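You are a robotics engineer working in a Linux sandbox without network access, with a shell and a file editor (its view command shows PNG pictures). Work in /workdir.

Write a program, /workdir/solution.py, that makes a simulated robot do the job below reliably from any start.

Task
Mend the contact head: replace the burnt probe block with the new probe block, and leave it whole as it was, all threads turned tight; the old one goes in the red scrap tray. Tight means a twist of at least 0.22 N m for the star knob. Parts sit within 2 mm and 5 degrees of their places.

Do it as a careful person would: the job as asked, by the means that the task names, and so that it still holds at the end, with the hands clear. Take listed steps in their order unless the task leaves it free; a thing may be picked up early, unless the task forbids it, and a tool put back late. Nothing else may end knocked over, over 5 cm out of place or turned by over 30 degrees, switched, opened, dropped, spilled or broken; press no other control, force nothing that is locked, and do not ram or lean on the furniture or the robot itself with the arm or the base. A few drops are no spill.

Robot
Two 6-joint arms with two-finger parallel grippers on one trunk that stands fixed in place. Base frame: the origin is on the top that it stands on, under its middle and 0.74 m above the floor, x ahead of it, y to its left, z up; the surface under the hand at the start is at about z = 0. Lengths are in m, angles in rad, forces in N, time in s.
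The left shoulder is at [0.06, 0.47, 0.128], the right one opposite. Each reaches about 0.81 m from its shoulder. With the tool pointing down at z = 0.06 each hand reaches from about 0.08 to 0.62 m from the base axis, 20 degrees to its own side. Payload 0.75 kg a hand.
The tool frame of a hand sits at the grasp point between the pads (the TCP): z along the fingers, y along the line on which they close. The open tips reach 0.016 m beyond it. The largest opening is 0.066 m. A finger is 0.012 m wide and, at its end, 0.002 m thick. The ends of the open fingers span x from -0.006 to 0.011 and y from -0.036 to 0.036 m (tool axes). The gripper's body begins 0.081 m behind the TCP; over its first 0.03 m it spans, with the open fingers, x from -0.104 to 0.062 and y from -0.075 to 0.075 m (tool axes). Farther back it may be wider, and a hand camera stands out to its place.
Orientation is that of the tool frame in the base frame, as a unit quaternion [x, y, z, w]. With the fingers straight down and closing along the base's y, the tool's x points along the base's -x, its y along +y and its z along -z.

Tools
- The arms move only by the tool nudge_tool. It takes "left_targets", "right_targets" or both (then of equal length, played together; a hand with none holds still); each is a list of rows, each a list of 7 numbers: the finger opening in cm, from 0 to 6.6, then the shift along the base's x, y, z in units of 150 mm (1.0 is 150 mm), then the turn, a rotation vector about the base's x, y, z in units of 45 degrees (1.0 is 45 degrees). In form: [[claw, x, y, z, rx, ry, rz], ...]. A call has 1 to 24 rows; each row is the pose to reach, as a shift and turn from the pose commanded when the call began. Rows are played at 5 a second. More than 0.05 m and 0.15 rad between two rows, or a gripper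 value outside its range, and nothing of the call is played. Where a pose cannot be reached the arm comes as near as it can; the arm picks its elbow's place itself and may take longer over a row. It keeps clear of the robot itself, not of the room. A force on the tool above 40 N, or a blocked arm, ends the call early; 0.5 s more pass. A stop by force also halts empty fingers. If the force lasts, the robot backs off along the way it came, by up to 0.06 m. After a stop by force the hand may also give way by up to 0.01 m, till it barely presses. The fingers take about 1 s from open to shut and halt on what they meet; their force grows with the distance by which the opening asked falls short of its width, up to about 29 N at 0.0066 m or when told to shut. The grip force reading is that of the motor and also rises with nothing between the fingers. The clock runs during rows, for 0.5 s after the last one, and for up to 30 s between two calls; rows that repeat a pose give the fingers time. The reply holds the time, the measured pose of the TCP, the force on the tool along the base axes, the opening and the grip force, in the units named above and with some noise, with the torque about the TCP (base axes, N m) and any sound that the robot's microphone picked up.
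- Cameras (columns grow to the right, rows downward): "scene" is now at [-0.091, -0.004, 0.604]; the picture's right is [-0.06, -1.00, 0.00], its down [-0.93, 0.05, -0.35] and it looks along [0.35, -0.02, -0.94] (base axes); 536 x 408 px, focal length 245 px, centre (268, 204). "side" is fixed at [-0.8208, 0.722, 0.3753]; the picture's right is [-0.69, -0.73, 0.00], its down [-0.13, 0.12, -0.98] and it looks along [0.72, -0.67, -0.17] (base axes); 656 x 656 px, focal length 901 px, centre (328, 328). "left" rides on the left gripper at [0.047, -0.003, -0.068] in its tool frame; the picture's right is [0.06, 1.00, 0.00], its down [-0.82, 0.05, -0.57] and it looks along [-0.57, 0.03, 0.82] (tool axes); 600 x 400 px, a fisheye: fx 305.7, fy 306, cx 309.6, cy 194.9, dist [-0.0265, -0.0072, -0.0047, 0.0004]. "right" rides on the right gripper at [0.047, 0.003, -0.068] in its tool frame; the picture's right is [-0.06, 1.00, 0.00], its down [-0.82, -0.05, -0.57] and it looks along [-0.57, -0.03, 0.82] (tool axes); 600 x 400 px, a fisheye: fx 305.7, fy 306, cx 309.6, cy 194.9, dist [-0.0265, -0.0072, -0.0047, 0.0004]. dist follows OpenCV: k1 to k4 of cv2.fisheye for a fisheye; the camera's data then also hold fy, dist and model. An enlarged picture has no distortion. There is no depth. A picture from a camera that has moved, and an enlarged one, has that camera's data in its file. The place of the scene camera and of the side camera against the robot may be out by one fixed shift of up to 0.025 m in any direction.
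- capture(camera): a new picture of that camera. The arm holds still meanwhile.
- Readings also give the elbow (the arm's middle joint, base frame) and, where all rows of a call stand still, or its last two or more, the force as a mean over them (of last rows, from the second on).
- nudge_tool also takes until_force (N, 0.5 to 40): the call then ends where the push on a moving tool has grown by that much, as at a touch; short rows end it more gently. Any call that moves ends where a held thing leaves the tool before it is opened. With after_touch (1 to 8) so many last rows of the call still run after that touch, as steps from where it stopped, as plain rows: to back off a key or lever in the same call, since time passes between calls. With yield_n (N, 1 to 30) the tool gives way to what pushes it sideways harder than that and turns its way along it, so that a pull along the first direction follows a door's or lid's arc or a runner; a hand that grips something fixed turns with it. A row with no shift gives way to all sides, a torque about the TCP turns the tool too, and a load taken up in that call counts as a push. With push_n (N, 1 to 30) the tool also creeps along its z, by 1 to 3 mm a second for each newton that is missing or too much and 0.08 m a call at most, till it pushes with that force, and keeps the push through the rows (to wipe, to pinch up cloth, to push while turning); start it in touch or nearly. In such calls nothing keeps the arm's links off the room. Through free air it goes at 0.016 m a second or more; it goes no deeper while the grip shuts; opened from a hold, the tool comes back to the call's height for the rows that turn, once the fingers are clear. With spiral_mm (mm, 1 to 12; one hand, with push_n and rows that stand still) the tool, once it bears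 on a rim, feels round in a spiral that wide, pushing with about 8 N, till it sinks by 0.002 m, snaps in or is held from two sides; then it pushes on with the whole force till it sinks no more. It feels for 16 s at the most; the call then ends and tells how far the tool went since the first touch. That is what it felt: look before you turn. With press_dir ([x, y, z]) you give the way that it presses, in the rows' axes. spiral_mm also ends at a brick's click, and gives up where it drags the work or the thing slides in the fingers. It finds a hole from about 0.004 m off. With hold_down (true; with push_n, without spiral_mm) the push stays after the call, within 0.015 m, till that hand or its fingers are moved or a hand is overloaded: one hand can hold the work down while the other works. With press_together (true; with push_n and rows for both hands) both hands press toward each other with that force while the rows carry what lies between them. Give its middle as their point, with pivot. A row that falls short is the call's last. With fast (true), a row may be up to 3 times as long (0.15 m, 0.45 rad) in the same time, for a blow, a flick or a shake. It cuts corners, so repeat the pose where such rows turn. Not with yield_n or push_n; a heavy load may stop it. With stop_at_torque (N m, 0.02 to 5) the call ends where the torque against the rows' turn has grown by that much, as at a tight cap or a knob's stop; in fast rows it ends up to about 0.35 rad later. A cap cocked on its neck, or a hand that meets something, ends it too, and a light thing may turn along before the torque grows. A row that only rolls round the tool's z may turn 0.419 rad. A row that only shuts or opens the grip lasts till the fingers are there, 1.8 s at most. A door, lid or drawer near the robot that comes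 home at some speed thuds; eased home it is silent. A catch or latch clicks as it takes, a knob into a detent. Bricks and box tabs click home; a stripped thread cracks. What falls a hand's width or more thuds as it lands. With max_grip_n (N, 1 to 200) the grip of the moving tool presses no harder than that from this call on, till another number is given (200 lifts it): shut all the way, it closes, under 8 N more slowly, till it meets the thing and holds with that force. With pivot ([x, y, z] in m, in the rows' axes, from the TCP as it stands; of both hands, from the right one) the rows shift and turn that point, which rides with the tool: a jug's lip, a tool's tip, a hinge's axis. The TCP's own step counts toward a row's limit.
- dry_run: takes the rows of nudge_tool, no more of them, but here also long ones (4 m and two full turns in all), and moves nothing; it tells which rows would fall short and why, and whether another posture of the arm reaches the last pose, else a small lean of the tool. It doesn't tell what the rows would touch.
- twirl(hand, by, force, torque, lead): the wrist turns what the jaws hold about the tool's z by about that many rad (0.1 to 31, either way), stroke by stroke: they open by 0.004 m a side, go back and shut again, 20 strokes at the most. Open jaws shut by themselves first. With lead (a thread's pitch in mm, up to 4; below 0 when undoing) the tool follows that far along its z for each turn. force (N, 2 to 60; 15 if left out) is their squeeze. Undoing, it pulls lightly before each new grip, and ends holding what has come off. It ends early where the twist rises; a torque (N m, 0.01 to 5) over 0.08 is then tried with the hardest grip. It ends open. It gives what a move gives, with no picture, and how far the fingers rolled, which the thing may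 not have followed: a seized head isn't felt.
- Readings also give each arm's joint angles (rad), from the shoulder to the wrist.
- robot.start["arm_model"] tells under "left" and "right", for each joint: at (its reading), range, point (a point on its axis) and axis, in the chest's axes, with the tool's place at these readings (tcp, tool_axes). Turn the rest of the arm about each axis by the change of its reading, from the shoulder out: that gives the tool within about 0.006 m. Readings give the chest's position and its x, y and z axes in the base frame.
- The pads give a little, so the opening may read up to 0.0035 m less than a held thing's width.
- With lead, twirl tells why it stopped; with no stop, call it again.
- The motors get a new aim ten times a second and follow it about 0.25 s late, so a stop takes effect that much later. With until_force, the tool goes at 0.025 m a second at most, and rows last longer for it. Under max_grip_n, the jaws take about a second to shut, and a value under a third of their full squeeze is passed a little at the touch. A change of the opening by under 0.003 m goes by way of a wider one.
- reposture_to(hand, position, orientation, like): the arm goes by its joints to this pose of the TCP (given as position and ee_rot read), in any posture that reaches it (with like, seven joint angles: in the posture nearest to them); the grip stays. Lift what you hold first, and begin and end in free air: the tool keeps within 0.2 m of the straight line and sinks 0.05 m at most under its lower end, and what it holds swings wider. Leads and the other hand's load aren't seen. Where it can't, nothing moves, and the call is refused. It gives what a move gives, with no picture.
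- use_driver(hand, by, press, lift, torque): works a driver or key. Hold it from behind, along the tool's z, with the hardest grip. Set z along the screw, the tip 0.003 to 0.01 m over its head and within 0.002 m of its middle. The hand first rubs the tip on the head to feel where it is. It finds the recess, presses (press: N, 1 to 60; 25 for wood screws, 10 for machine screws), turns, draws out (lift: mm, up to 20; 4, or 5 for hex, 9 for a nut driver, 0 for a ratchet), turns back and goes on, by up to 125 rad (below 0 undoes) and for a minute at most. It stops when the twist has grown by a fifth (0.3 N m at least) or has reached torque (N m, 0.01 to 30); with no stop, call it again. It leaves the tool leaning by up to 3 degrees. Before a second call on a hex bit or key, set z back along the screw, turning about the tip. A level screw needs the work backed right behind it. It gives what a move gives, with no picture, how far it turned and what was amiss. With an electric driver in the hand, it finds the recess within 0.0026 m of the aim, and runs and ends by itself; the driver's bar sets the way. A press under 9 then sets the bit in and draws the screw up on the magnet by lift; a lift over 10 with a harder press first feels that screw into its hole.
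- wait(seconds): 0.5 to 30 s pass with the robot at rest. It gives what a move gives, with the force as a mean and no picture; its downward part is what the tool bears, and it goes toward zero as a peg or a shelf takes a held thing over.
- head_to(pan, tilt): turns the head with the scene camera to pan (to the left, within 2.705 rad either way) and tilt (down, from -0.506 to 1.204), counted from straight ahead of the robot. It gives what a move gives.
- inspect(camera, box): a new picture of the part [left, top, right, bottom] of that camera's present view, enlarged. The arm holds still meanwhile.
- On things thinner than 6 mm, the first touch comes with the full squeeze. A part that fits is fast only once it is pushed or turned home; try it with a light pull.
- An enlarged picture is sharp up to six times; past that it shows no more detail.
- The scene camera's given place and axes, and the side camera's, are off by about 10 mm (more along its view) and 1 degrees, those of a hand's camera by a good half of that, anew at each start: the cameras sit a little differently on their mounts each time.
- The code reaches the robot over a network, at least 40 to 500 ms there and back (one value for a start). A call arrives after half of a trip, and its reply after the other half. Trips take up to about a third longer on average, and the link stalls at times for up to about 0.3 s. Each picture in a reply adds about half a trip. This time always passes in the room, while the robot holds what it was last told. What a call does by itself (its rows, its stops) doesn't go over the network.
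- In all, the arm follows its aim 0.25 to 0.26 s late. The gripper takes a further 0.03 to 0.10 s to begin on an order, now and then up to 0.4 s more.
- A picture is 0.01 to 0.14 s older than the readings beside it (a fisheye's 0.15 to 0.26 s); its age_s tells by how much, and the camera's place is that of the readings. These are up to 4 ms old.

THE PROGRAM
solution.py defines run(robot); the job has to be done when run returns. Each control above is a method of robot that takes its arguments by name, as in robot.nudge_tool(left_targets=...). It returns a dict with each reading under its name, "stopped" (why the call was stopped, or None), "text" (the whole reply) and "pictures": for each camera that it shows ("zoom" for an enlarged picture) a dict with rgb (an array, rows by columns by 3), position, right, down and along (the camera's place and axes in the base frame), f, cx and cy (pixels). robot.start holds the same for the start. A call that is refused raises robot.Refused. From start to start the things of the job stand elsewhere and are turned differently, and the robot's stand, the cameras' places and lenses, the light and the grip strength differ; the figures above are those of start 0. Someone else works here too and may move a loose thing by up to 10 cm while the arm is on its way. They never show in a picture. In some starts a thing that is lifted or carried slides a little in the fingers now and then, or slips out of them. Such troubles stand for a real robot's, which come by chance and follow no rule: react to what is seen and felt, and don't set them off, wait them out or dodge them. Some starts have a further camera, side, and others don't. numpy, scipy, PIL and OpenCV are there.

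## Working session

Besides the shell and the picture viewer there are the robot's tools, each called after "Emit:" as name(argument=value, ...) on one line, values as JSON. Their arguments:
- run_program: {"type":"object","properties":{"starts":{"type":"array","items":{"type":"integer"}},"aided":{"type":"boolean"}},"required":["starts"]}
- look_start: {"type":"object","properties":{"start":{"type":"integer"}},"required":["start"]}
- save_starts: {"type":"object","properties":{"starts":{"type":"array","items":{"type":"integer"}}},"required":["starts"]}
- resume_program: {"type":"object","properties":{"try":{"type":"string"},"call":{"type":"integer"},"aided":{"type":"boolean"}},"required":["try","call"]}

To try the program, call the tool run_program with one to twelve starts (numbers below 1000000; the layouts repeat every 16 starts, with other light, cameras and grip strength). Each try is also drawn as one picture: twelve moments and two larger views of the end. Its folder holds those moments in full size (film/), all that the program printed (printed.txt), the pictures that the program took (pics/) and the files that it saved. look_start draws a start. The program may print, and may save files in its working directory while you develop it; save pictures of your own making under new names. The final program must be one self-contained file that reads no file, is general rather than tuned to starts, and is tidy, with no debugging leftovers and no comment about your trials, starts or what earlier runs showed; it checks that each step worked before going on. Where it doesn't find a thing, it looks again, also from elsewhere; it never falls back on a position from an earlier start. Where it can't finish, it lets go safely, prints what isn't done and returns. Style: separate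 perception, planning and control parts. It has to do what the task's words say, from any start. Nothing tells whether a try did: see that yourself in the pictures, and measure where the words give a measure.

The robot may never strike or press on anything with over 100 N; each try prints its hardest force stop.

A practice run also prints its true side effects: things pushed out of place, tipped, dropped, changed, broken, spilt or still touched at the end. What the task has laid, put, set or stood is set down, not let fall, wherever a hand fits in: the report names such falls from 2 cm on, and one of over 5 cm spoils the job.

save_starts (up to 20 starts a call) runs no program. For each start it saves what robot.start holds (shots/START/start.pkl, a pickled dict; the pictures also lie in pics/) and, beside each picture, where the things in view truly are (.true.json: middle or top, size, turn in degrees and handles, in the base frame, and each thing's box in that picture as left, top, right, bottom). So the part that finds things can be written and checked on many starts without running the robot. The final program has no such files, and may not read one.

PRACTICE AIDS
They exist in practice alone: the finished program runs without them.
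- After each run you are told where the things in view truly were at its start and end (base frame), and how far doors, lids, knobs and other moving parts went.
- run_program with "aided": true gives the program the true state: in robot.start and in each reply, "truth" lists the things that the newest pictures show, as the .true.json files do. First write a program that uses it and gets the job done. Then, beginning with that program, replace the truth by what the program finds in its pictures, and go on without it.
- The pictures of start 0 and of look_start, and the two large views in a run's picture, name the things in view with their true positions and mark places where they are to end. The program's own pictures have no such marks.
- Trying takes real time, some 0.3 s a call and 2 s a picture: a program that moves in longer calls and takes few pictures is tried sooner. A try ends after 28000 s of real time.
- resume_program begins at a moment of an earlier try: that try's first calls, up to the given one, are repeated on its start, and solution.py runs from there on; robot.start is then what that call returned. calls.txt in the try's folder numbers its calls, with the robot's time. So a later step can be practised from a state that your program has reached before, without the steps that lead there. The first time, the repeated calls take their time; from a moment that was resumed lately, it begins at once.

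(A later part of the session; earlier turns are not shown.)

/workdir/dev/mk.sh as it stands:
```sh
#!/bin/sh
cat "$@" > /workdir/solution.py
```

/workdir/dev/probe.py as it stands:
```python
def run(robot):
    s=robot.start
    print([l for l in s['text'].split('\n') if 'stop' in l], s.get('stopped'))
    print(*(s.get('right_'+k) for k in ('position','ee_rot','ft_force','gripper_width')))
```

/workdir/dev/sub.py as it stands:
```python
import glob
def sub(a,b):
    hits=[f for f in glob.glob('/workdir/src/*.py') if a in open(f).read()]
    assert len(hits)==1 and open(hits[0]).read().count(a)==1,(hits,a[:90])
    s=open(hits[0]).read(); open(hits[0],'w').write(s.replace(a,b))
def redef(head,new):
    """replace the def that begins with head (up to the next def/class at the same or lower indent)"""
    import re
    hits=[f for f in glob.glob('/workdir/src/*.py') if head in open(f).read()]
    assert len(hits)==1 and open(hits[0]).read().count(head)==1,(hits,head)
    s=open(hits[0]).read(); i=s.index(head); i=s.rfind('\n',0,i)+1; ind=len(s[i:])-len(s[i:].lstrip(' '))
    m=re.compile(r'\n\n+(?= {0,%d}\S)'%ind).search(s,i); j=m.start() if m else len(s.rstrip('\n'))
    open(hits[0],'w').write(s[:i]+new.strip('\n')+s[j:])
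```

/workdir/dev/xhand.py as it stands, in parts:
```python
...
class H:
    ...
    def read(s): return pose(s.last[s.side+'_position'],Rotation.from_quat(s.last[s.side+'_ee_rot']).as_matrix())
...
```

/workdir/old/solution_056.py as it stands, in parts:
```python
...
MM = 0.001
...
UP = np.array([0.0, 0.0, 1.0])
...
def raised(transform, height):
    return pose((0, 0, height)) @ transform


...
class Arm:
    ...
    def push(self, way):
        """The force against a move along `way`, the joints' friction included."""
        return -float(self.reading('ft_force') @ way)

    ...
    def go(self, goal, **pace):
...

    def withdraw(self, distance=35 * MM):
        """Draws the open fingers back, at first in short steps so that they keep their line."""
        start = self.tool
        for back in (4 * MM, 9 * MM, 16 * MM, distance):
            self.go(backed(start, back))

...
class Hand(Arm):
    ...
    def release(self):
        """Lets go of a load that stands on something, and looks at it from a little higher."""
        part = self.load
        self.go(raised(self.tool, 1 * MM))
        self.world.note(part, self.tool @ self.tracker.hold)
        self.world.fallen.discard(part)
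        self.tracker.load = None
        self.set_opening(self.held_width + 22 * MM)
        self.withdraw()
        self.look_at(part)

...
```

```bash
cd /workdir && cp old/solution_056.py solution.py; sed -n '/^class Grasp/,/^def parking_options/p' src/h_plan.py | head -150; sed -n '/^def gripper_points/,/^$/p' src/c_shapes.py; grep -n "^Grasp" src/*.py
```

```text
def gripper_points(opening):
    """Points on the fingers, the gripper's body and its camera, in the tool's frame."""
    slices = ((16, -1, 9, 2), (6, -5, 11, 7), (-4, -8, 13, 11), (-14, -12, 15, 16),
              (-35, -18, 20, 20), (-60, -20, 20, 22))
    points = [(x, side * (opening / MM / 2 + y), z) for z, x0, x1, outer in slices
              for x in (x0, x1) for y in (0, outer) for side in (-1, 1)]
    points += [(x, y, z) for x in np.linspace(-30, 30, 3) for y in np.linspace(-75, 75, 7)
               for z in (-81, -111, -160)]
    points += [(x, y, z) for x in (-30, 30) for y in (-30, 30) for z in (-195, -230)]
    points += [(x, y, z) for x in (-104, -80, -55, 62) for y in (-35, 0, 35) for z in (-81, -130)]
    points += [(x, y, -62) for x in (35, 62) for y in (-20, 20)]
    return np.array(points) * MM
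src/h_plan.py:12:Grasp = namedtuple('Grasp', 'tool width opening depth cant')
```

```bash
cd /workdir && cp dev/probe.py solution.py
```

```text
(no output)
```

Emit:
resume_program(try="056_start30013", call=491)

```text
start 30013: the program ran to its end; ended at 562 s after 0 calls; force stops 1, the hardest at 44 N; side effects: none; picture: runs/060_start30013/film.png
truly, at the start (base frame, m): new probe block middle [0.173, -0.227, 0.017], turned -75.0 degrees; clamp bar middle [0.13, -0.027, 0.054], turned -90.0 degrees; star knob middle [0.13, -0.024, 0.073], turned -90.0 degrees; burnt probe block middle [0.13, 0.028, 0.051], turned -90.0 degrees; scrap tray top [0.125, 0.25, 0.004], turned -90.0 degrees; leaflet middle [0.359, -0.019, 0.133], turned -97.0 degrees; red scrap tray middle [0.125, 0.25, 0.018], turned -90.0 degrees
truly, at the end (base frame, m): new probe block middle [0.13, 0.028, 0.051], turned -90.0 degrees; clamp bar middle [0.148, -0.265, 0.006], turned 173.0 degrees; star knob middle [0.101, -0.158, 0.013], turned 149.0 degrees; burnt probe block middle [0.124, 0.25, 0.021], turned -91.0 degrees; scrap tray top [0.125, 0.25, 0.004], turned -90.0 degrees; leaflet middle [0.359, -0.019, 0.133], turned -97.0 degrees; red scrap tray middle [0.125, 0.25, 0.018], turned -90.0 degrees
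['stops so far: 1, the hardest at 44 N', 'stopped in row 1 (right hand): the force on the tool passed its limit at 44 N (the readings are from after the stop); the commanded pose is now the measured one'] stopped in row 1 (right hand): the force on the tool passed its limit at 44 N (the readings are from after the stop); the commanded pose is now the measured one
[0.1525, -0.2739, 0.0165] [0.02, 0.999, -0.024, 0.02] [-1.2, -3.2, 9.0] 0.0467
```

```bash
cd /workdir && cp old/solution_056.py solution.py; sed -n 1,125p src/h_plan.py
```

```text
# ======================================================================================
# Planning: grasps, free places and routes
# ======================================================================================

FULLY_OPEN = 66 * MM
OVER_LOOSE_THINGS = 42 * MM

# `tool` is in the part's frame; `depth` is how far the fingers reach down past the part;
# `cant` is the angle by which the pads stand askew to it, till they shut and tip it.
Grasp = namedtuple('Grasp', 'tool width opening depth cant')


def wrist_angle(shoulder, tool):
    """About where the last joint stands with the tool at this pose."""
    out = tool[:2, 3] - shoulder[:2]
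    return wrapped(np.arctan2(out[1], out[0]) - heading(tool))


def straight(shoulder, start, goal, pace=25 * MM, spin=0.13):
    """Poses along a straight line, rolling the way round that the wrist has room for."""
    swing = wrapped(heading(goal) - heading(start))
    change = wrist_angle(shoulder, goal) - wrist_angle(shoulder, start)
    if abs(change + swing) > np.pi and abs(swing) > 20 * DEG:
        swing -= 2 * np.pi * np.sign(swing)
    shift = goal[:3, 3] - start[:3, 3]
    lean = turn_vector(turn([0, 0, -swing]) @ goal[:3, :3] @ start[:3, :3].T)
    count = int(max(norm(shift) / pace, (abs(swing) + norm(lean)) / spin)) + 1
    return [pose(start[:3, 3] + share * shift,
                 turn([0, 0, share * swing]) @ turn(share * lean) @ start[:3, :3])
            for share in np.arange(1, count + 1) / count]


def through(shoulder, stops, **pace):
    return [each for a, b in zip(stops, stops[1:]) for each in straight(shoulder, a, b, **pace)]


def hovering(tool, points):
    """The tool raised so that its points (in its own frame) pass over all loose things."""
    return raised(tool, max(OVER_LOOSE_THINGS - apply(tool, points)[:, 2].min(), 0))


def suits_the_seat(part, hold):
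    """Whether the part, held like this, can be put in its seat with the head in view."""
    tool = inverse(nearest_alike(part, hold, inverse(part.usual_grasp)))
    return (tool_lean(tool) < 17 * DEG and abs(wrapped(heading(tool) - 90 * DEG)) < 32 * DEG
            and norm(apply(tool, PAD) - part.pinches[0][1]) < 15 * MM)


def pinch_poses(part, place):
    """All poses of the tool at the part's level pinches, with the pinch's width."""
    for axis, point, width in part.pinches:
        across = place[:3, :3] @ axis
        if abs(across[2]) < np.sin(35 * DEG):
            down = (across * across[2] - UP) / np.sqrt(1 - across[2] ** 2)
            for side, lean in product((1, -1), (0, 12, -12, 24, -24, 36, -36)):
                axes = np.c_[np.cross(side * across, down), side * across, down]
                yield pose(apply(place, point), axes @ turn([0, lean * DEG, 0])) @ pose(-PAD), width


def room_at_foot(shoulder, points):
    """How far points keep from the space round an arm's foot that the robot shuns."""
    beside = np.linalg.norm((points - shoulder)[:, :2], axis=1) - 0.112
    return np.maximum(beside, points[:, 2] - 0.076).min()


def fitted_grasp(world, part, tool, width, cant, room, rise):
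    """The grasp at a pinch with `room` in the opening, if nothing is in the fingers' way."""
    place, opening = world.poses[part], min(width + room, FULLY_OPEN)
    tool, points = turned_about(tool, PAD, (cant, 0, 0)), gripper_points(opening)
    margins = 3 * MM + 0.06 * (FINGER_TIP - points[:, 2])
    lack = (margins - apply(tool, points)[:, 2]).max()
    goal = backed(tool, max(rise, lack / -tool[2, 2]))
    depth = FINGER_TIP - apply(inverse(goal) @ place, part.hull)[:, 2].min()
    way = np.stack([apply(backed(goal, back), points) for back in (0, depth / 2, depth)])
    shutting = (apply(goal, gripper_points(each)) for each in np.arange(width, opening, 8 * MM))
    grips = part.gap(apply(inverse(place) @ goal, [PAD + 2 * MM * UP])) < 0.5 * MM
    if (grips and lack < 7.5 * MM and world.gap(np.vstack(way), part) > 1.5 * MM
            and world.gap(np.vstack(way[:, points[:, 2] < -60 * MM]), part) > 7 * MM
            and all(world.gap(each, part) > 0 for each in shutting)):
        return Grasp(inverse(place) @ goal, width, opening, depth, cant)
    return None


def grasp_options(world, shoulder, part):
    """Grasps that touch nothing, the best first.

    The best are those with which the part can go into its seat, or else be stood upright.
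    """
    place, options = world.poses[part], []
    makeshifts = [*product([0], (20, 12, 7), (0, 4, 9)), *product((7, -7), [7], [0]),
                  *product((14, -14), [11], (0, 4))]
    for tool, width in pinch_poses(part, place):
        wrist, inner = abs(wrist_angle(shoulder, tool)), inverse(place) @ tool
        at_foot = room_at_foot(shoulder, apply(tool, gripper_points(width + 12 * MM)))
        if wrist > 168 * DEG or at_foot < -12 * MM:
            continue
        cost = wrist / np.pi + (width - part.pinches[0][2]) ** 2 / (20 * MM) ** 2
        cost += 2 * abs(tool[2, 1]) + 0.5 * (part is KNOB and width > part.pinches[0][2])
        if part is BURNT:
            cost += tool_lean(tool) / (20 * DEG)
        else:
            cost += (tool_lean(inner) + tilt_of(best_stance(part, inverse(inner)))) / (20 * DEG)
            cost += 2 * (not suits_the_seat(part, inverse(inner)))
        cost += 0.5 * (at_foot < 0) + norm(apply(inner, PAD) - part.pinches[0][1]) / (30 * MM)
        for squeeze, (cant, room, rise) in enumerate(makeshifts):
            grasp = fitted_grasp(world, part, tool, width, cant * DEG, room * MM, rise * MM)
            if grasp:
                options.append((cost + 0.3 * squeeze, grasp))
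                break
    return [grasp for _, grasp in sorted(options, key=lambda option: option[0])]


def approach(place, grasp):
    """The tool's poses over a part, just short of it and round it."""
    near = backed(place @ grasp.tool, grasp.depth + 6 * MM)
    return raised(near, 25 * MM), near, place @ grasp.tool


def best_stance(part, hold):
    """The held part's attitude that is nearest to upright within the lean of the tool.

    A bar that is upside down is stood on its end, as it would fall back from anything else.
    """
```

```bash
cd /workdir && cat > solution.py <<'E'
def run(robot):
    def show(s): print(s.get('stopped'),*(s.get('right_'+k) for k in ('position','ee_rot','ft_force','gripper_width','grasp_force')))
    show(robot.start)
    robot.inspect(camera='right',box=[155,0,465,310])
    show(robot.nudge_tool(right_targets=[[4.67,0,0,0,0,0,0]]))
E
```

```text
(no output)
```

Emit:
resume_program(try="056_start30013", call=490)

```text
start 30013: the program ran to its end; ended at 563 s after 2 calls; force stops 0; side effects: none; picture: runs/061_start30013/film.png
truly, at the start (base frame, m): new probe block middle [0.173, -0.227, 0.017], turned -75.0 degrees; clamp bar middle [0.13, -0.027, 0.054], turned -90.0 degrees; star knob middle [0.13, -0.024, 0.073], turned -90.0 degrees; burnt probe block middle [0.13, 0.028, 0.051], turned -90.0 degrees; scrap tray top [0.125, 0.25, 0.004], turned -90.0 degrees; leaflet middle [0.359, -0.019, 0.133], turned -97.0 degrees; red scrap tray middle [0.125, 0.25, 0.018], turned -90.0 degrees
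truly, at the end (base frame, m): new probe block middle [0.13, 0.028, 0.051], turned -90.0 degrees; clamp bar middle [0.148, -0.264, 0.006], turned 173.0 degrees; star knob middle [0.101, -0.158, 0.013], turned 149.0 degrees; burnt probe block middle [0.124, 0.25, 0.021], turned -91.0 degrees; scrap tray top [0.125, 0.25, 0.004], turned -90.0 degrees; leaflet middle [0.359, -0.019, 0.133], turned -97.0 degrees; red scrap tray middle [0.125, 0.25, 0.018], turned -90.0 degrees
None [0.1534, -0.2645, 0.016] [0.025, 0.999, -0.009, 0.023] [-0.6, -2.6, 15.3] 0.0252 28.2
None [0.1527, -0.2718, 0.0161] [0.021, 0.999, -0.02, 0.021] [-3.8, -16.7, 30.6] 0.0428 0.0
```

```bash
cd /workdir && cp old/solution_056.py solution.py; ls runs/061_start30013/pics
```

```text
542_zoom.json
542_zoom.png
```

```bash
cd /workdir && python3 - <<'E'
exec(open('/workdir/dev/sub.py').read())
sub('''    def withdraw(self, distance=35 * MM):
''','''    def ease_off(self):
        """Rises till the hand barely bears on what is under it."""
        for _ in range(6):
            self.go(raised(self.tool, 1 * MM))
            if self.push(-UP) < 6:
                break

    def withdraw(self, distance=35 * MM):
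''')
sub('''        part = self.load
        self.go(raised(self.tool, 1 * MM))
''','''        part = self.load
        self.ease_off()
''')
E
dev/mk.sh src/*.py && python3 -m py_compile solution.py && awk 'length>100' solution.py | wc -l; grep -nE "truth|open\(|pickle|DBG|start[0-9]" solution.py; diff old/solution_056.py solution.py; cp solution.py old/solution_062.py; rm -rf old/src_v7; cp -r src old/src_v7; md5sum solution.py
```

```text
0
1494a1495,1501
>     def ease_off(self):
>         """Rises till the hand barely bears on what is under it."""
>         for _ in range(6):
>             self.go(raised(self.tool, 1 * MM))
>             if self.push(-UP) < 6:
>                 break
> 
1701c1708
<         self.go(raised(self.tool, 1 * MM))
---
>         self.ease_off()
a9b85cdec64ca4f7a533210615b04811  solution.py
```

Emit:
run_program(starts=[30020,30021,30022,30023,30024,30025,30026,30027,30028,30029])

```text
start 30020: the program ran to its end; ended at 752 s after 734 calls; force stops 0; side effects: none; picture: runs/062_start30020/film.png
truly, at the start (base frame, m): new probe block middle [0.154, -0.125, 0.017], turned 175.0 degrees; clamp bar middle [0.18, -0.027, 0.054], turned -90.0 degrees; star knob middle [0.18, -0.024, 0.073], turned -90.0 degrees; burnt probe block middle [0.18, 0.028, 0.051], turned -90.0 degrees; scrap tray top [0.175, 0.25, 0.004], turned -90.0 degrees; leaflet middle [0.501, -0.021, 0.133], turned -96.0 degrees; red scrap tray middle [0.175, 0.25, 0.018], turned -90.0 degrees
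truly, at the end (base frame, m): new probe block middle [0.18, 0.028, 0.051], turned -90.0 degrees; clamp bar middle [0.18, -0.027, 0.054], turned -90.0 degrees; star knob middle [0.18, -0.024, 0.072], turned 110.0 degrees; burnt probe block middle [0.175, 0.255, 0.021], turned -88.0 degrees; scrap tray top [0.175, 0.25, 0.004], turned -90.0 degrees; red scrap tray middle [0.175, 0.25, 0.018], turned -90.0 degrees
the star knob slipped out of the fingers
the star knob is not where it was
the star knob is tight at about 0.45 N m
the contact head is mended

start 30021: the program ran to its end; ended at 838 s after 673 calls; force stops 0; side effects: none; picture: runs/062_start30021/film.png
truly, at the start (base frame, m): new probe block middle [0.163, -0.257, 0.017], turned -5.0 degrees; clamp bar middle [0.18, -0.077, 0.054], turned -90.0 degrees; star knob middle [0.18, -0.074, 0.073], turned -90.0 degrees; burnt probe block middle [0.18, -0.022, 0.051], turned -90.0 degrees; scrap tray top [0.175, 0.2, 0.004], turned -90.0 degrees; leaflet middle [0.47, -0.019, 0.133], turned -94.0 degrees; red scrap tray middle [0.175, 0.2, 0.018], turned -90.0 degrees
truly, at the end (base frame, m): new probe block middle [0.18, -0.022, 0.051], turned -90.0 degrees; clamp bar middle [0.18, -0.077, 0.054], turned -90.0 degrees; star knob middle [0.18, -0.074, 0.072], turned 113.0 degrees; burnt probe block middle [0.175, 0.2, 0.021], turned -90.0 degrees; scrap tray top [0.175, 0.2, 0.004], turned -90.0 degrees; red scrap tray middle [0.175, 0.2, 0.018], turned -90.0 degrees
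the new probe block is not where it was
the star knob is tight at about 0.44 N m
the contact head is mended

start 30022: the program ran to its end; ended at 767 s after 645 calls; force stops 0; side effects: none; picture: runs/062_start30022/film.png
truly, at the start (base frame, m): new probe block middle [0.304, -0.006, 0.017], turned -12.0 degrees; clamp bar middle [0.18, -0.077, 0.054], turned -90.0 degrees; star knob middle [0.18, -0.074, 0.073], turned -90.0 degrees; burnt probe block middle [0.18, -0.022, 0.051], turned -90.0 degrees; scrap tray top [0.175, 0.2, 0.004], turned -90.0 degrees; leaflet middle [0.483, -0.122, 0.133], turned -87.0 degrees; red scrap tray middle [0.175, 0.2, 0.018], turned -90.0 degrees
truly, at the end (base frame, m): new probe block middle [0.18, -0.022, 0.051], turned -90.0 degrees; clamp bar middle [0.18, -0.077, 0.054], turned -90.0 degrees; star knob middle [0.18, -0.074, 0.072], turned 57.0 degrees; burnt probe block middle [0.175, 0.199, 0.021], turned -89.0 degrees; scrap tray top [0.175, 0.2, 0.004], turned -90.0 degrees; red scrap tray middle [0.175, 0.2, 0.018], turned -90.0 degrees; leaflet middle [0.483, -0.122, 0.133], turned -87.0 degrees
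the star knob is tight at about 0.40 N m
the contact head is mended

start 30023: the program ran to its end; ended at 861 s after 662 calls; force stops 0; side effects: none; picture: runs/062_start30023/film.png
truly, at the start (base frame, m): new probe block middle [0.055, -0.232, 0.017], turned -66.0 degrees; clamp bar middle [0.18, -0.077, 0.054], turned -90.0 degrees; star knob middle [0.18, -0.074, 0.073], turned -90.0 degrees; burnt probe block middle [0.18, -0.022, 0.051], turned -90.0 degrees; scrap tray top [0.175, 0.2, 0.004], turned -90.0 degrees; leaflet middle [0.449, -0.127, 0.133], turned -77.0 degrees; red scrap tray middle [0.175, 0.2, 0.018], turned -90.0 degrees
truly, at the end (base frame, m): new probe block middle [0.18, -0.022, 0.051], turned -90.0 degrees; clamp bar middle [0.18, -0.077, 0.054], turned -90.0 degrees; star knob middle [0.18, -0.074, 0.072], turned 111.0 degrees; burnt probe block middle [0.176, 0.198, 0.021], turned -90.0 degrees; scrap tray top [0.175, 0.2, 0.004], turned -90.0 degrees; red scrap tray middle [0.175, 0.2, 0.018], turned -90.0 degrees; leaflet middle [0.449, -0.127, 0.133], turned -77.0 degrees
the star knob is tight at about 0.50 N m
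the contact head is mended

start 30024: the program ran to its end; ended at 745 s after 644 calls; force stops 0; side effects: none; picture: runs/062_start30024/film.png
truly, at the start (base frame, m): new probe block middle [0.103, -0.296, 0.017], turned -143.0 degrees; clamp bar middle [0.18, -0.077, 0.054], turned -90.0 degrees; star knob middle [0.18, -0.074, 0.073], turned -90.0 degrees; burnt probe block middle [0.18, -0.022, 0.051], turned -90.0 degrees; scrap tray top [0.175, 0.2, 0.004], turned -90.0 degrees; leaflet middle [0.475, -0.081, 0.133], turned -83.0 degrees; red scrap tray middle [0.175, 0.2, 0.018], turned -90.0 degrees
truly, at the end (base frame, m): new probe block middle [0.18, -0.022, 0.051], turned -90.0 degrees; clamp bar middle [0.18, -0.077, 0.054], turned -90.0 degrees; star knob middle [0.18, -0.074, 0.072], turned 177.0 degrees; burnt probe block middle [0.177, 0.202, 0.021], turned -89.0 degrees; scrap tray top [0.175, 0.2, 0.004], turned -90.0 degrees; red scrap tray middle [0.175, 0.2, 0.018], turned -90.0 degrees; leaflet middle [0.475, -0.081, 0.133], turned -83.0 degrees
the star knob is tight at about 0.38 N m
the contact head is mended

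start 30025: the program ran to its end; ended at 675 s after 649 calls; force stops 0; side effects: none; picture: runs/062_start30025/film.png
truly, at the start (base frame, m): new probe block middle [0.066, -0.182, 0.017], turned 173.0 degrees; clamp bar middle [0.18, -0.077, 0.054], turned -90.0 degrees; star knob middle [0.18, -0.074, 0.073], turned -90.0 degrees; burnt probe block middle [0.18, -0.022, 0.051], turned -90.0 degrees; scrap tray top [0.175, 0.2, 0.004], turned -90.0 degrees; leaflet middle [0.424, -0.177, 0.133], turned -96.0 degrees; red scrap tray middle [0.175, 0.2, 0.018], turned -90.0 degrees
truly, at the end (base frame, m): new probe block middle [0.18, -0.022, 0.051], turned -90.0 degrees; clamp bar middle [0.18, -0.077, 0.054], turned -90.0 degrees; star knob middle [0.18, -0.074, 0.072], turned 113.0 degrees; burnt probe block middle [0.178, 0.205, 0.021], turned -90.0 degrees; scrap tray top [0.175, 0.2, 0.004], turned -90.0 degrees; leaflet middle [0.424, -0.177, 0.133], turned -96.0 degrees; red scrap tray middle [0.175, 0.2, 0.018], turned -90.0 degrees
the star knob is tight at about 0.44 N m
the contact head is mended

start 30026: the program ran to its end; ended at 738 s after 642 calls; force stops 0; side effects: none; picture: runs/062_start30026/film.png
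truly, at the start (base frame, m): new probe block middle [0.25, -0.272, 0.017], turned 161.0 degrees; clamp bar middle [0.18, -0.077, 0.054], turned -90.0 degrees; star knob middle [0.18, -0.074, 0.073], turned -90.0 degrees; burnt probe block middle [0.18, -0.022, 0.051], turned -90.0 degrees; scrap tray top [0.175, 0.2, 0.004], turned -90.0 degrees; leaflet middle [0.416, 0.048, 0.133], turned -88.0 degrees; red scrap tray middle [0.175, 0.2, 0.018], turned -90.0 degrees
truly, at the end (base frame, m): new probe block middle [0.18, -0.022, 0.051], turned -90.0 degrees; clamp bar middle [0.18, -0.077, 0.054], turned -90.0 degrees; star knob middle [0.18, -0.074, 0.072], turned 113.0 degrees; burnt probe block middle [0.174, 0.2, 0.021], turned -91.0 degrees; scrap tray top [0.175, 0.2, 0.004], turned -90.0 degrees; red scrap tray middle [0.175, 0.2, 0.018], turned -90.0 degrees; leaflet middle [0.416, 0.048, 0.133], turned -88.0 degrees
the star knob is tight at about 0.47 N m
the contact head is mended

start 30027: the program ran to its end; ended at 732 s after 623 calls; force stops 0; side effects: none; picture: runs/062_start30027/film.png
truly, at the start (base frame, m): new probe block middle [0.02, -0.306, 0.017], turned -29.0 degrees; clamp bar middle [0.13, -0.077, 0.054], turned -90.0 degrees; star knob middle [0.13, -0.074, 0.073], turned -90.0 degrees; burnt probe block middle [0.13, -0.022, 0.051], turned -90.0 degrees; scrap tray top [0.125, 0.2, 0.004], turned -90.0 degrees; leaflet middle [0.378, -0.157, 0.133], turned -99.0 degrees; red scrap tray middle [0.125, 0.2, 0.018], turned -90.0 degrees
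truly, at the end (base frame, m): new probe block middle [0.13, -0.022, 0.051], turned -90.0 degrees; clamp bar middle [0.13, -0.077, 0.054], turned -90.0 degrees; star knob middle [0.13, -0.074, 0.072], turned 114.0 degrees; burnt probe block middle [0.125, 0.2, 0.021], turned -91.0 degrees; scrap tray top [0.125, 0.2, 0.004], turned -90.0 degrees; leaflet middle [0.378, -0.157, 0.133], turned -99.0 degrees; red scrap tray middle [0.125, 0.2, 0.018], turned -90.0 degrees
the star knob is tight at about 0.44 N m
the contact head is mended

start 30028: the program ran to its end; ended at 677 s after 657 calls; force stops 0; side effects: none; picture: runs/062_start30028/film.png
truly, at the start (base frame, m): new probe block middle [0.092, -0.225, 0.017], turned -25.0 degrees; clamp bar middle [0.18, -0.077, 0.054], turned -90.0 degrees; star knob middle [0.18, -0.074, 0.073], turned -90.0 degrees; burnt probe block middle [0.18, -0.022, 0.051], turned -90.0 degrees; scrap tray top [0.175, 0.2, 0.004], turned -90.0 degrees; leaflet middle [0.487, -0.089, 0.133], turned -84.0 degrees; red scrap tray middle [0.175, 0.2, 0.018], turned -90.0 degrees
truly, at the end (base frame, m): new probe block middle [0.18, -0.022, 0.051], turned -90.0 degrees; clamp bar middle [0.18, -0.077, 0.054], turned -90.0 degrees; star knob middle [0.18, -0.074, 0.072], turned 115.0 degrees; burnt probe block middle [0.176, 0.199, 0.021], turned -89.0 degrees; scrap tray top [0.175, 0.2, 0.004], turned -90.0 degrees; red scrap tray middle [0.175, 0.2, 0.018], turned -90.0 degrees; leaflet middle [0.487, -0.089, 0.133], turned -84.0 degrees
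the star knob is tight at about 0.39 N m
the contact head is mended

start 30029: the program ran to its end; ended at 935 s after 667 calls; force stops 0; side effects: none; picture: runs/062_start30029/film.png
truly, at the start (base frame, m): new probe block middle [0.173, -0.227, 0.017], turned -75.0 degrees; clamp bar middle [0.13, -0.027, 0.054], turned -90.0 degrees; star knob middle [0.13, -0.024, 0.073], turned -90.0 degrees; burnt probe block middle [0.13, 0.028, 0.051], turned -90.0 degrees; scrap tray top [0.125, 0.25, 0.004], turned -90.0 degrees; leaflet middle [0.359, -0.019, 0.133], turned -97.0 degrees; red scrap tray middle [0.125, 0.25, 0.018], turned -90.0 degrees
truly, at the end (base frame, m): new probe block middle [0.13, 0.028, 0.051], turned -90.0 degrees; clamp bar middle [0.13, -0.027, 0.054], turned -90.0 degrees; star knob middle [0.13, -0.024, 0.072], turned 55.0 degrees; burnt probe block middle [0.124, 0.249, 0.021], turned -90.0 degrees; scrap tray top [0.125, 0.25, 0.004], turned -90.0 degrees; red scrap tray middle [0.125, 0.25, 0.018], turned -90.0 degrees; leaflet middle [0.359, -0.019, 0.133], turned -97.0 degrees
the star knob is tight at about 0.47 N m
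the contact head is mended
```

```bash
cd /workdir; md5sum solution.py
```

```text
a9b85cdec64ca4f7a533210615b04811  solution.py
```

Emit:
run_program(starts=[30030,30031,30032,30033,30034,30035])

```text
start 30030: the program ran to its end; ended at 809 s after 635 calls; force stops 0; side effects: none; picture: runs/063_start30030/film.png
truly, at the start (base frame, m): new probe block middle [0.116, -0.279, 0.017], turned 177.0 degrees; clamp bar middle [0.18, -0.077, 0.054], turned -90.0 degrees; star knob middle [0.18, -0.074, 0.073], turned -90.0 degrees; burnt probe block middle [0.18, -0.022, 0.051], turned -90.0 degrees; scrap tray top [0.175, 0.2, 0.004], turned -90.0 degrees; leaflet middle [0.424, -0.048, 0.133], turned -108.0 degrees; red scrap tray middle [0.175, 0.2, 0.018], turned -90.0 degrees
truly, at the end (base frame, m): new probe block middle [0.18, -0.022, 0.051], turned -90.0 degrees; clamp bar middle [0.18, -0.077, 0.054], turned -90.0 degrees; star knob middle [0.18, -0.074, 0.072], turned 90.0 degrees; burnt probe block middle [0.175, 0.199, 0.021], turned -89.0 degrees; scrap tray top [0.175, 0.2, 0.004], turned -90.0 degrees; red scrap tray middle [0.175, 0.2, 0.018], turned -90.0 degrees; leaflet middle [0.424, -0.048, 0.133], turned -108.0 degrees
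the star knob is tight at about 0.38 N m
the contact head is mended

start 30031: the program ran to its end; ended at 757 s after 640 calls; force stops 0; side effects: none; picture: runs/063_start30031/film.png
truly, at the start (base frame, m): new probe block middle [0.171, -0.224, 0.017], turned -87.0 degrees; clamp bar middle [0.13, -0.077, 0.054], turned -90.0 degrees; star knob middle [0.13, -0.074, 0.073], turned -90.0 degrees; burnt probe block middle [0.13, -0.022, 0.051], turned -90.0 degrees; scrap tray top [0.125, 0.2, 0.004], turned -90.0 degrees; leaflet middle [0.365, 0.068, 0.133], turned -98.0 degrees; red scrap tray middle [0.125, 0.2, 0.018], turned -90.0 degrees
truly, at the end (base frame, m): new probe block middle [0.13, -0.022, 0.051], turned -90.0 degrees; clamp bar middle [0.13, -0.077, 0.054], turned -90.0 degrees; star knob middle [0.13, -0.074, 0.072], turned 96.0 degrees; burnt probe block middle [0.127, 0.2, 0.021], turned -89.0 degrees; scrap tray top [0.125, 0.2, 0.004], turned -90.0 degrees; red scrap tray middle [0.125, 0.2, 0.018], turned -90.0 degrees; leaflet middle [0.365, 0.068, 0.133], turned -98.0 degrees
the star knob is tight at about 0.38 N m
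the contact head is mended

start 30032: the program ran to its end; ended at 821 s after 642 calls; force stops 0; side effects: none; picture: runs/063_start30032/film.png
truly, at the start (base frame, m): new probe block middle [0.031, -0.282, 0.017], turned -54.0 degrees; clamp bar middle [0.18, -0.077, 0.054], turned -90.0 degrees; star knob middle [0.18, -0.074, 0.073], turned -90.0 degrees; burnt probe block middle [0.18, -0.022, 0.051], turned -90.0 degrees; scrap tray top [0.175, 0.2, 0.004], turned -90.0 degrees; leaflet middle [0.424, -0.088, 0.133], turned -80.0 degrees; red scrap tray middle [0.175, 0.2, 0.018], turned -90.0 degrees
truly, at the end (base frame, m): new probe block middle [0.18, -0.022, 0.051], turned -90.0 degrees; clamp bar middle [0.18, -0.077, 0.054], turned -89.0 degrees; star knob middle [0.18, -0.074, 0.072], turned 118.0 degrees; burnt probe block middle [0.175, 0.201, 0.021], turned -89.0 degrees; scrap tray top [0.175, 0.2, 0.004], turned -90.0 degrees; red scrap tray middle [0.175, 0.2, 0.018], turned -90.0 degrees; leaflet middle [0.424, -0.088, 0.133], turned -80.0 degrees
the star knob is not where it was
the star knob is tight at about 0.39 N m
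the contact head is mended

start 30033: the program ran to its end; ended at 999 s after 721 calls; force stops 0; side effects: none; picture: runs/063_start30033/film.png
truly, at the start (base frame, m): new probe block middle [0.116, -0.343, 0.017], turned 132.0 degrees; clamp bar middle [0.13, -0.077, 0.054], turned -90.0 degrees; star knob middle [0.13, -0.074, 0.073], turned -90.0 degrees; burnt probe block middle [0.13, -0.022, 0.051], turned -90.0 degrees; scrap tray top [0.125, 0.2, 0.004], turned -90.0 degrees
truly, at the end (base frame, m): new probe block middle [0.13, -0.022, 0.051], turned -90.0 degrees; clamp bar middle [0.13, -0.077, 0.054], turned -90.0 degrees; star knob middle [0.13, -0.074, 0.072], turned 111.0 degrees; burnt probe block middle [0.127, 0.199, 0.021], turned -89.0 degrees; scrap tray top [0.125, 0.2, 0.004], turned -90.0 degrees; red scrap tray middle [0.125, 0.2, 0.018], turned -90.0 degrees; leaflet middle [0.406, 0.054, 0.133], turned -95.0 degrees
the new probe block slipped out of the fingers
the star knob is tight at about 0.48 N m
the contact head is mended

start 30034: the program ran to its end; ended at 712 s after 653 calls; force stops 0; side effects: none; picture: runs/063_start30034/film.png
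truly, at the start (base frame, m): new probe block middle [0.269, -0.108, 0.017], turned 34.0 degrees; clamp bar middle [0.18, -0.077, 0.054], turned -90.0 degrees; star knob middle [0.18, -0.074, 0.073], turned -90.0 degrees; burnt probe block middle [0.18, -0.022, 0.051], turned -90.0 degrees; scrap tray top [0.175, 0.2, 0.004], turned -90.0 degrees; leaflet middle [0.45, 0.044, 0.133], turned -85.0 degrees; red scrap tray middle [0.175, 0.2, 0.018], turned -90.0 degrees
truly, at the end (base frame, m): new probe block middle [0.18, -0.022, 0.051], turned -90.0 degrees; clamp bar middle [0.18, -0.077, 0.054], turned -89.0 degrees; star knob middle [0.18, -0.074, 0.072], turned -130.0 degrees; burnt probe block middle [0.175, 0.2, 0.021], turned -89.0 degrees; scrap tray top [0.175, 0.2, 0.004], turned -90.0 degrees; red scrap tray middle [0.175, 0.2, 0.018], turned -90.0 degrees
the star knob is tight at about 0.52 N m
the contact head is mended

start 30035: the program ran to its end; ended at 738 s after 692 calls; force stops 0; side effects: none; picture: runs/063_start30035/film.png
truly, at the start (base frame, m): new probe block middle [0.068, -0.131, 0.017], turned -171.0 degrees; clamp bar middle [0.13, -0.027, 0.054], turned -90.0 degrees; star knob middle [0.13, -0.024, 0.073], turned -90.0 degrees; burnt probe block middle [0.13, 0.028, 0.051], turned -90.0 degrees; scrap tray top [0.125, 0.25, 0.004], turned -90.0 degrees; leaflet middle [0.346, -0.005, 0.133], turned -86.0 degrees; red scrap tray middle [0.125, 0.25, 0.018], turned -90.0 degrees
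truly, at the end (base frame, m): new probe block middle [0.13, 0.028, 0.051], turned -90.0 degrees; clamp bar middle [0.13, -0.027, 0.054], turned -90.0 degrees; star knob middle [0.13, -0.024, 0.072], turned 113.0 degrees; burnt probe block middle [0.126, 0.25, 0.021], turned -89.0 degrees; scrap tray top [0.125, 0.25, 0.004], turned -90.0 degrees; red scrap tray middle [0.125, 0.25, 0.018], turned -90.0 degrees; leaflet middle [0.346, -0.005, 0.133], turned -86.0 degrees
the clamp bar is not where it was
the star knob is tight at about 0.48 N m
the contact head is mended
```

```bash
cd /workdir && md5sum solution.py old/solution_062.py && python3 -m py_compile solution.py && wc -l solution.py && grep -nE "truth|open\(|pickle|imwrite|\.save\(" solution.py | head
```

```text
a9b85cdec64ca4f7a533210615b04811  solution.py
a9b85cdec64ca4f7a533210615b04811  old/solution_062.py
2054 solution.py
```

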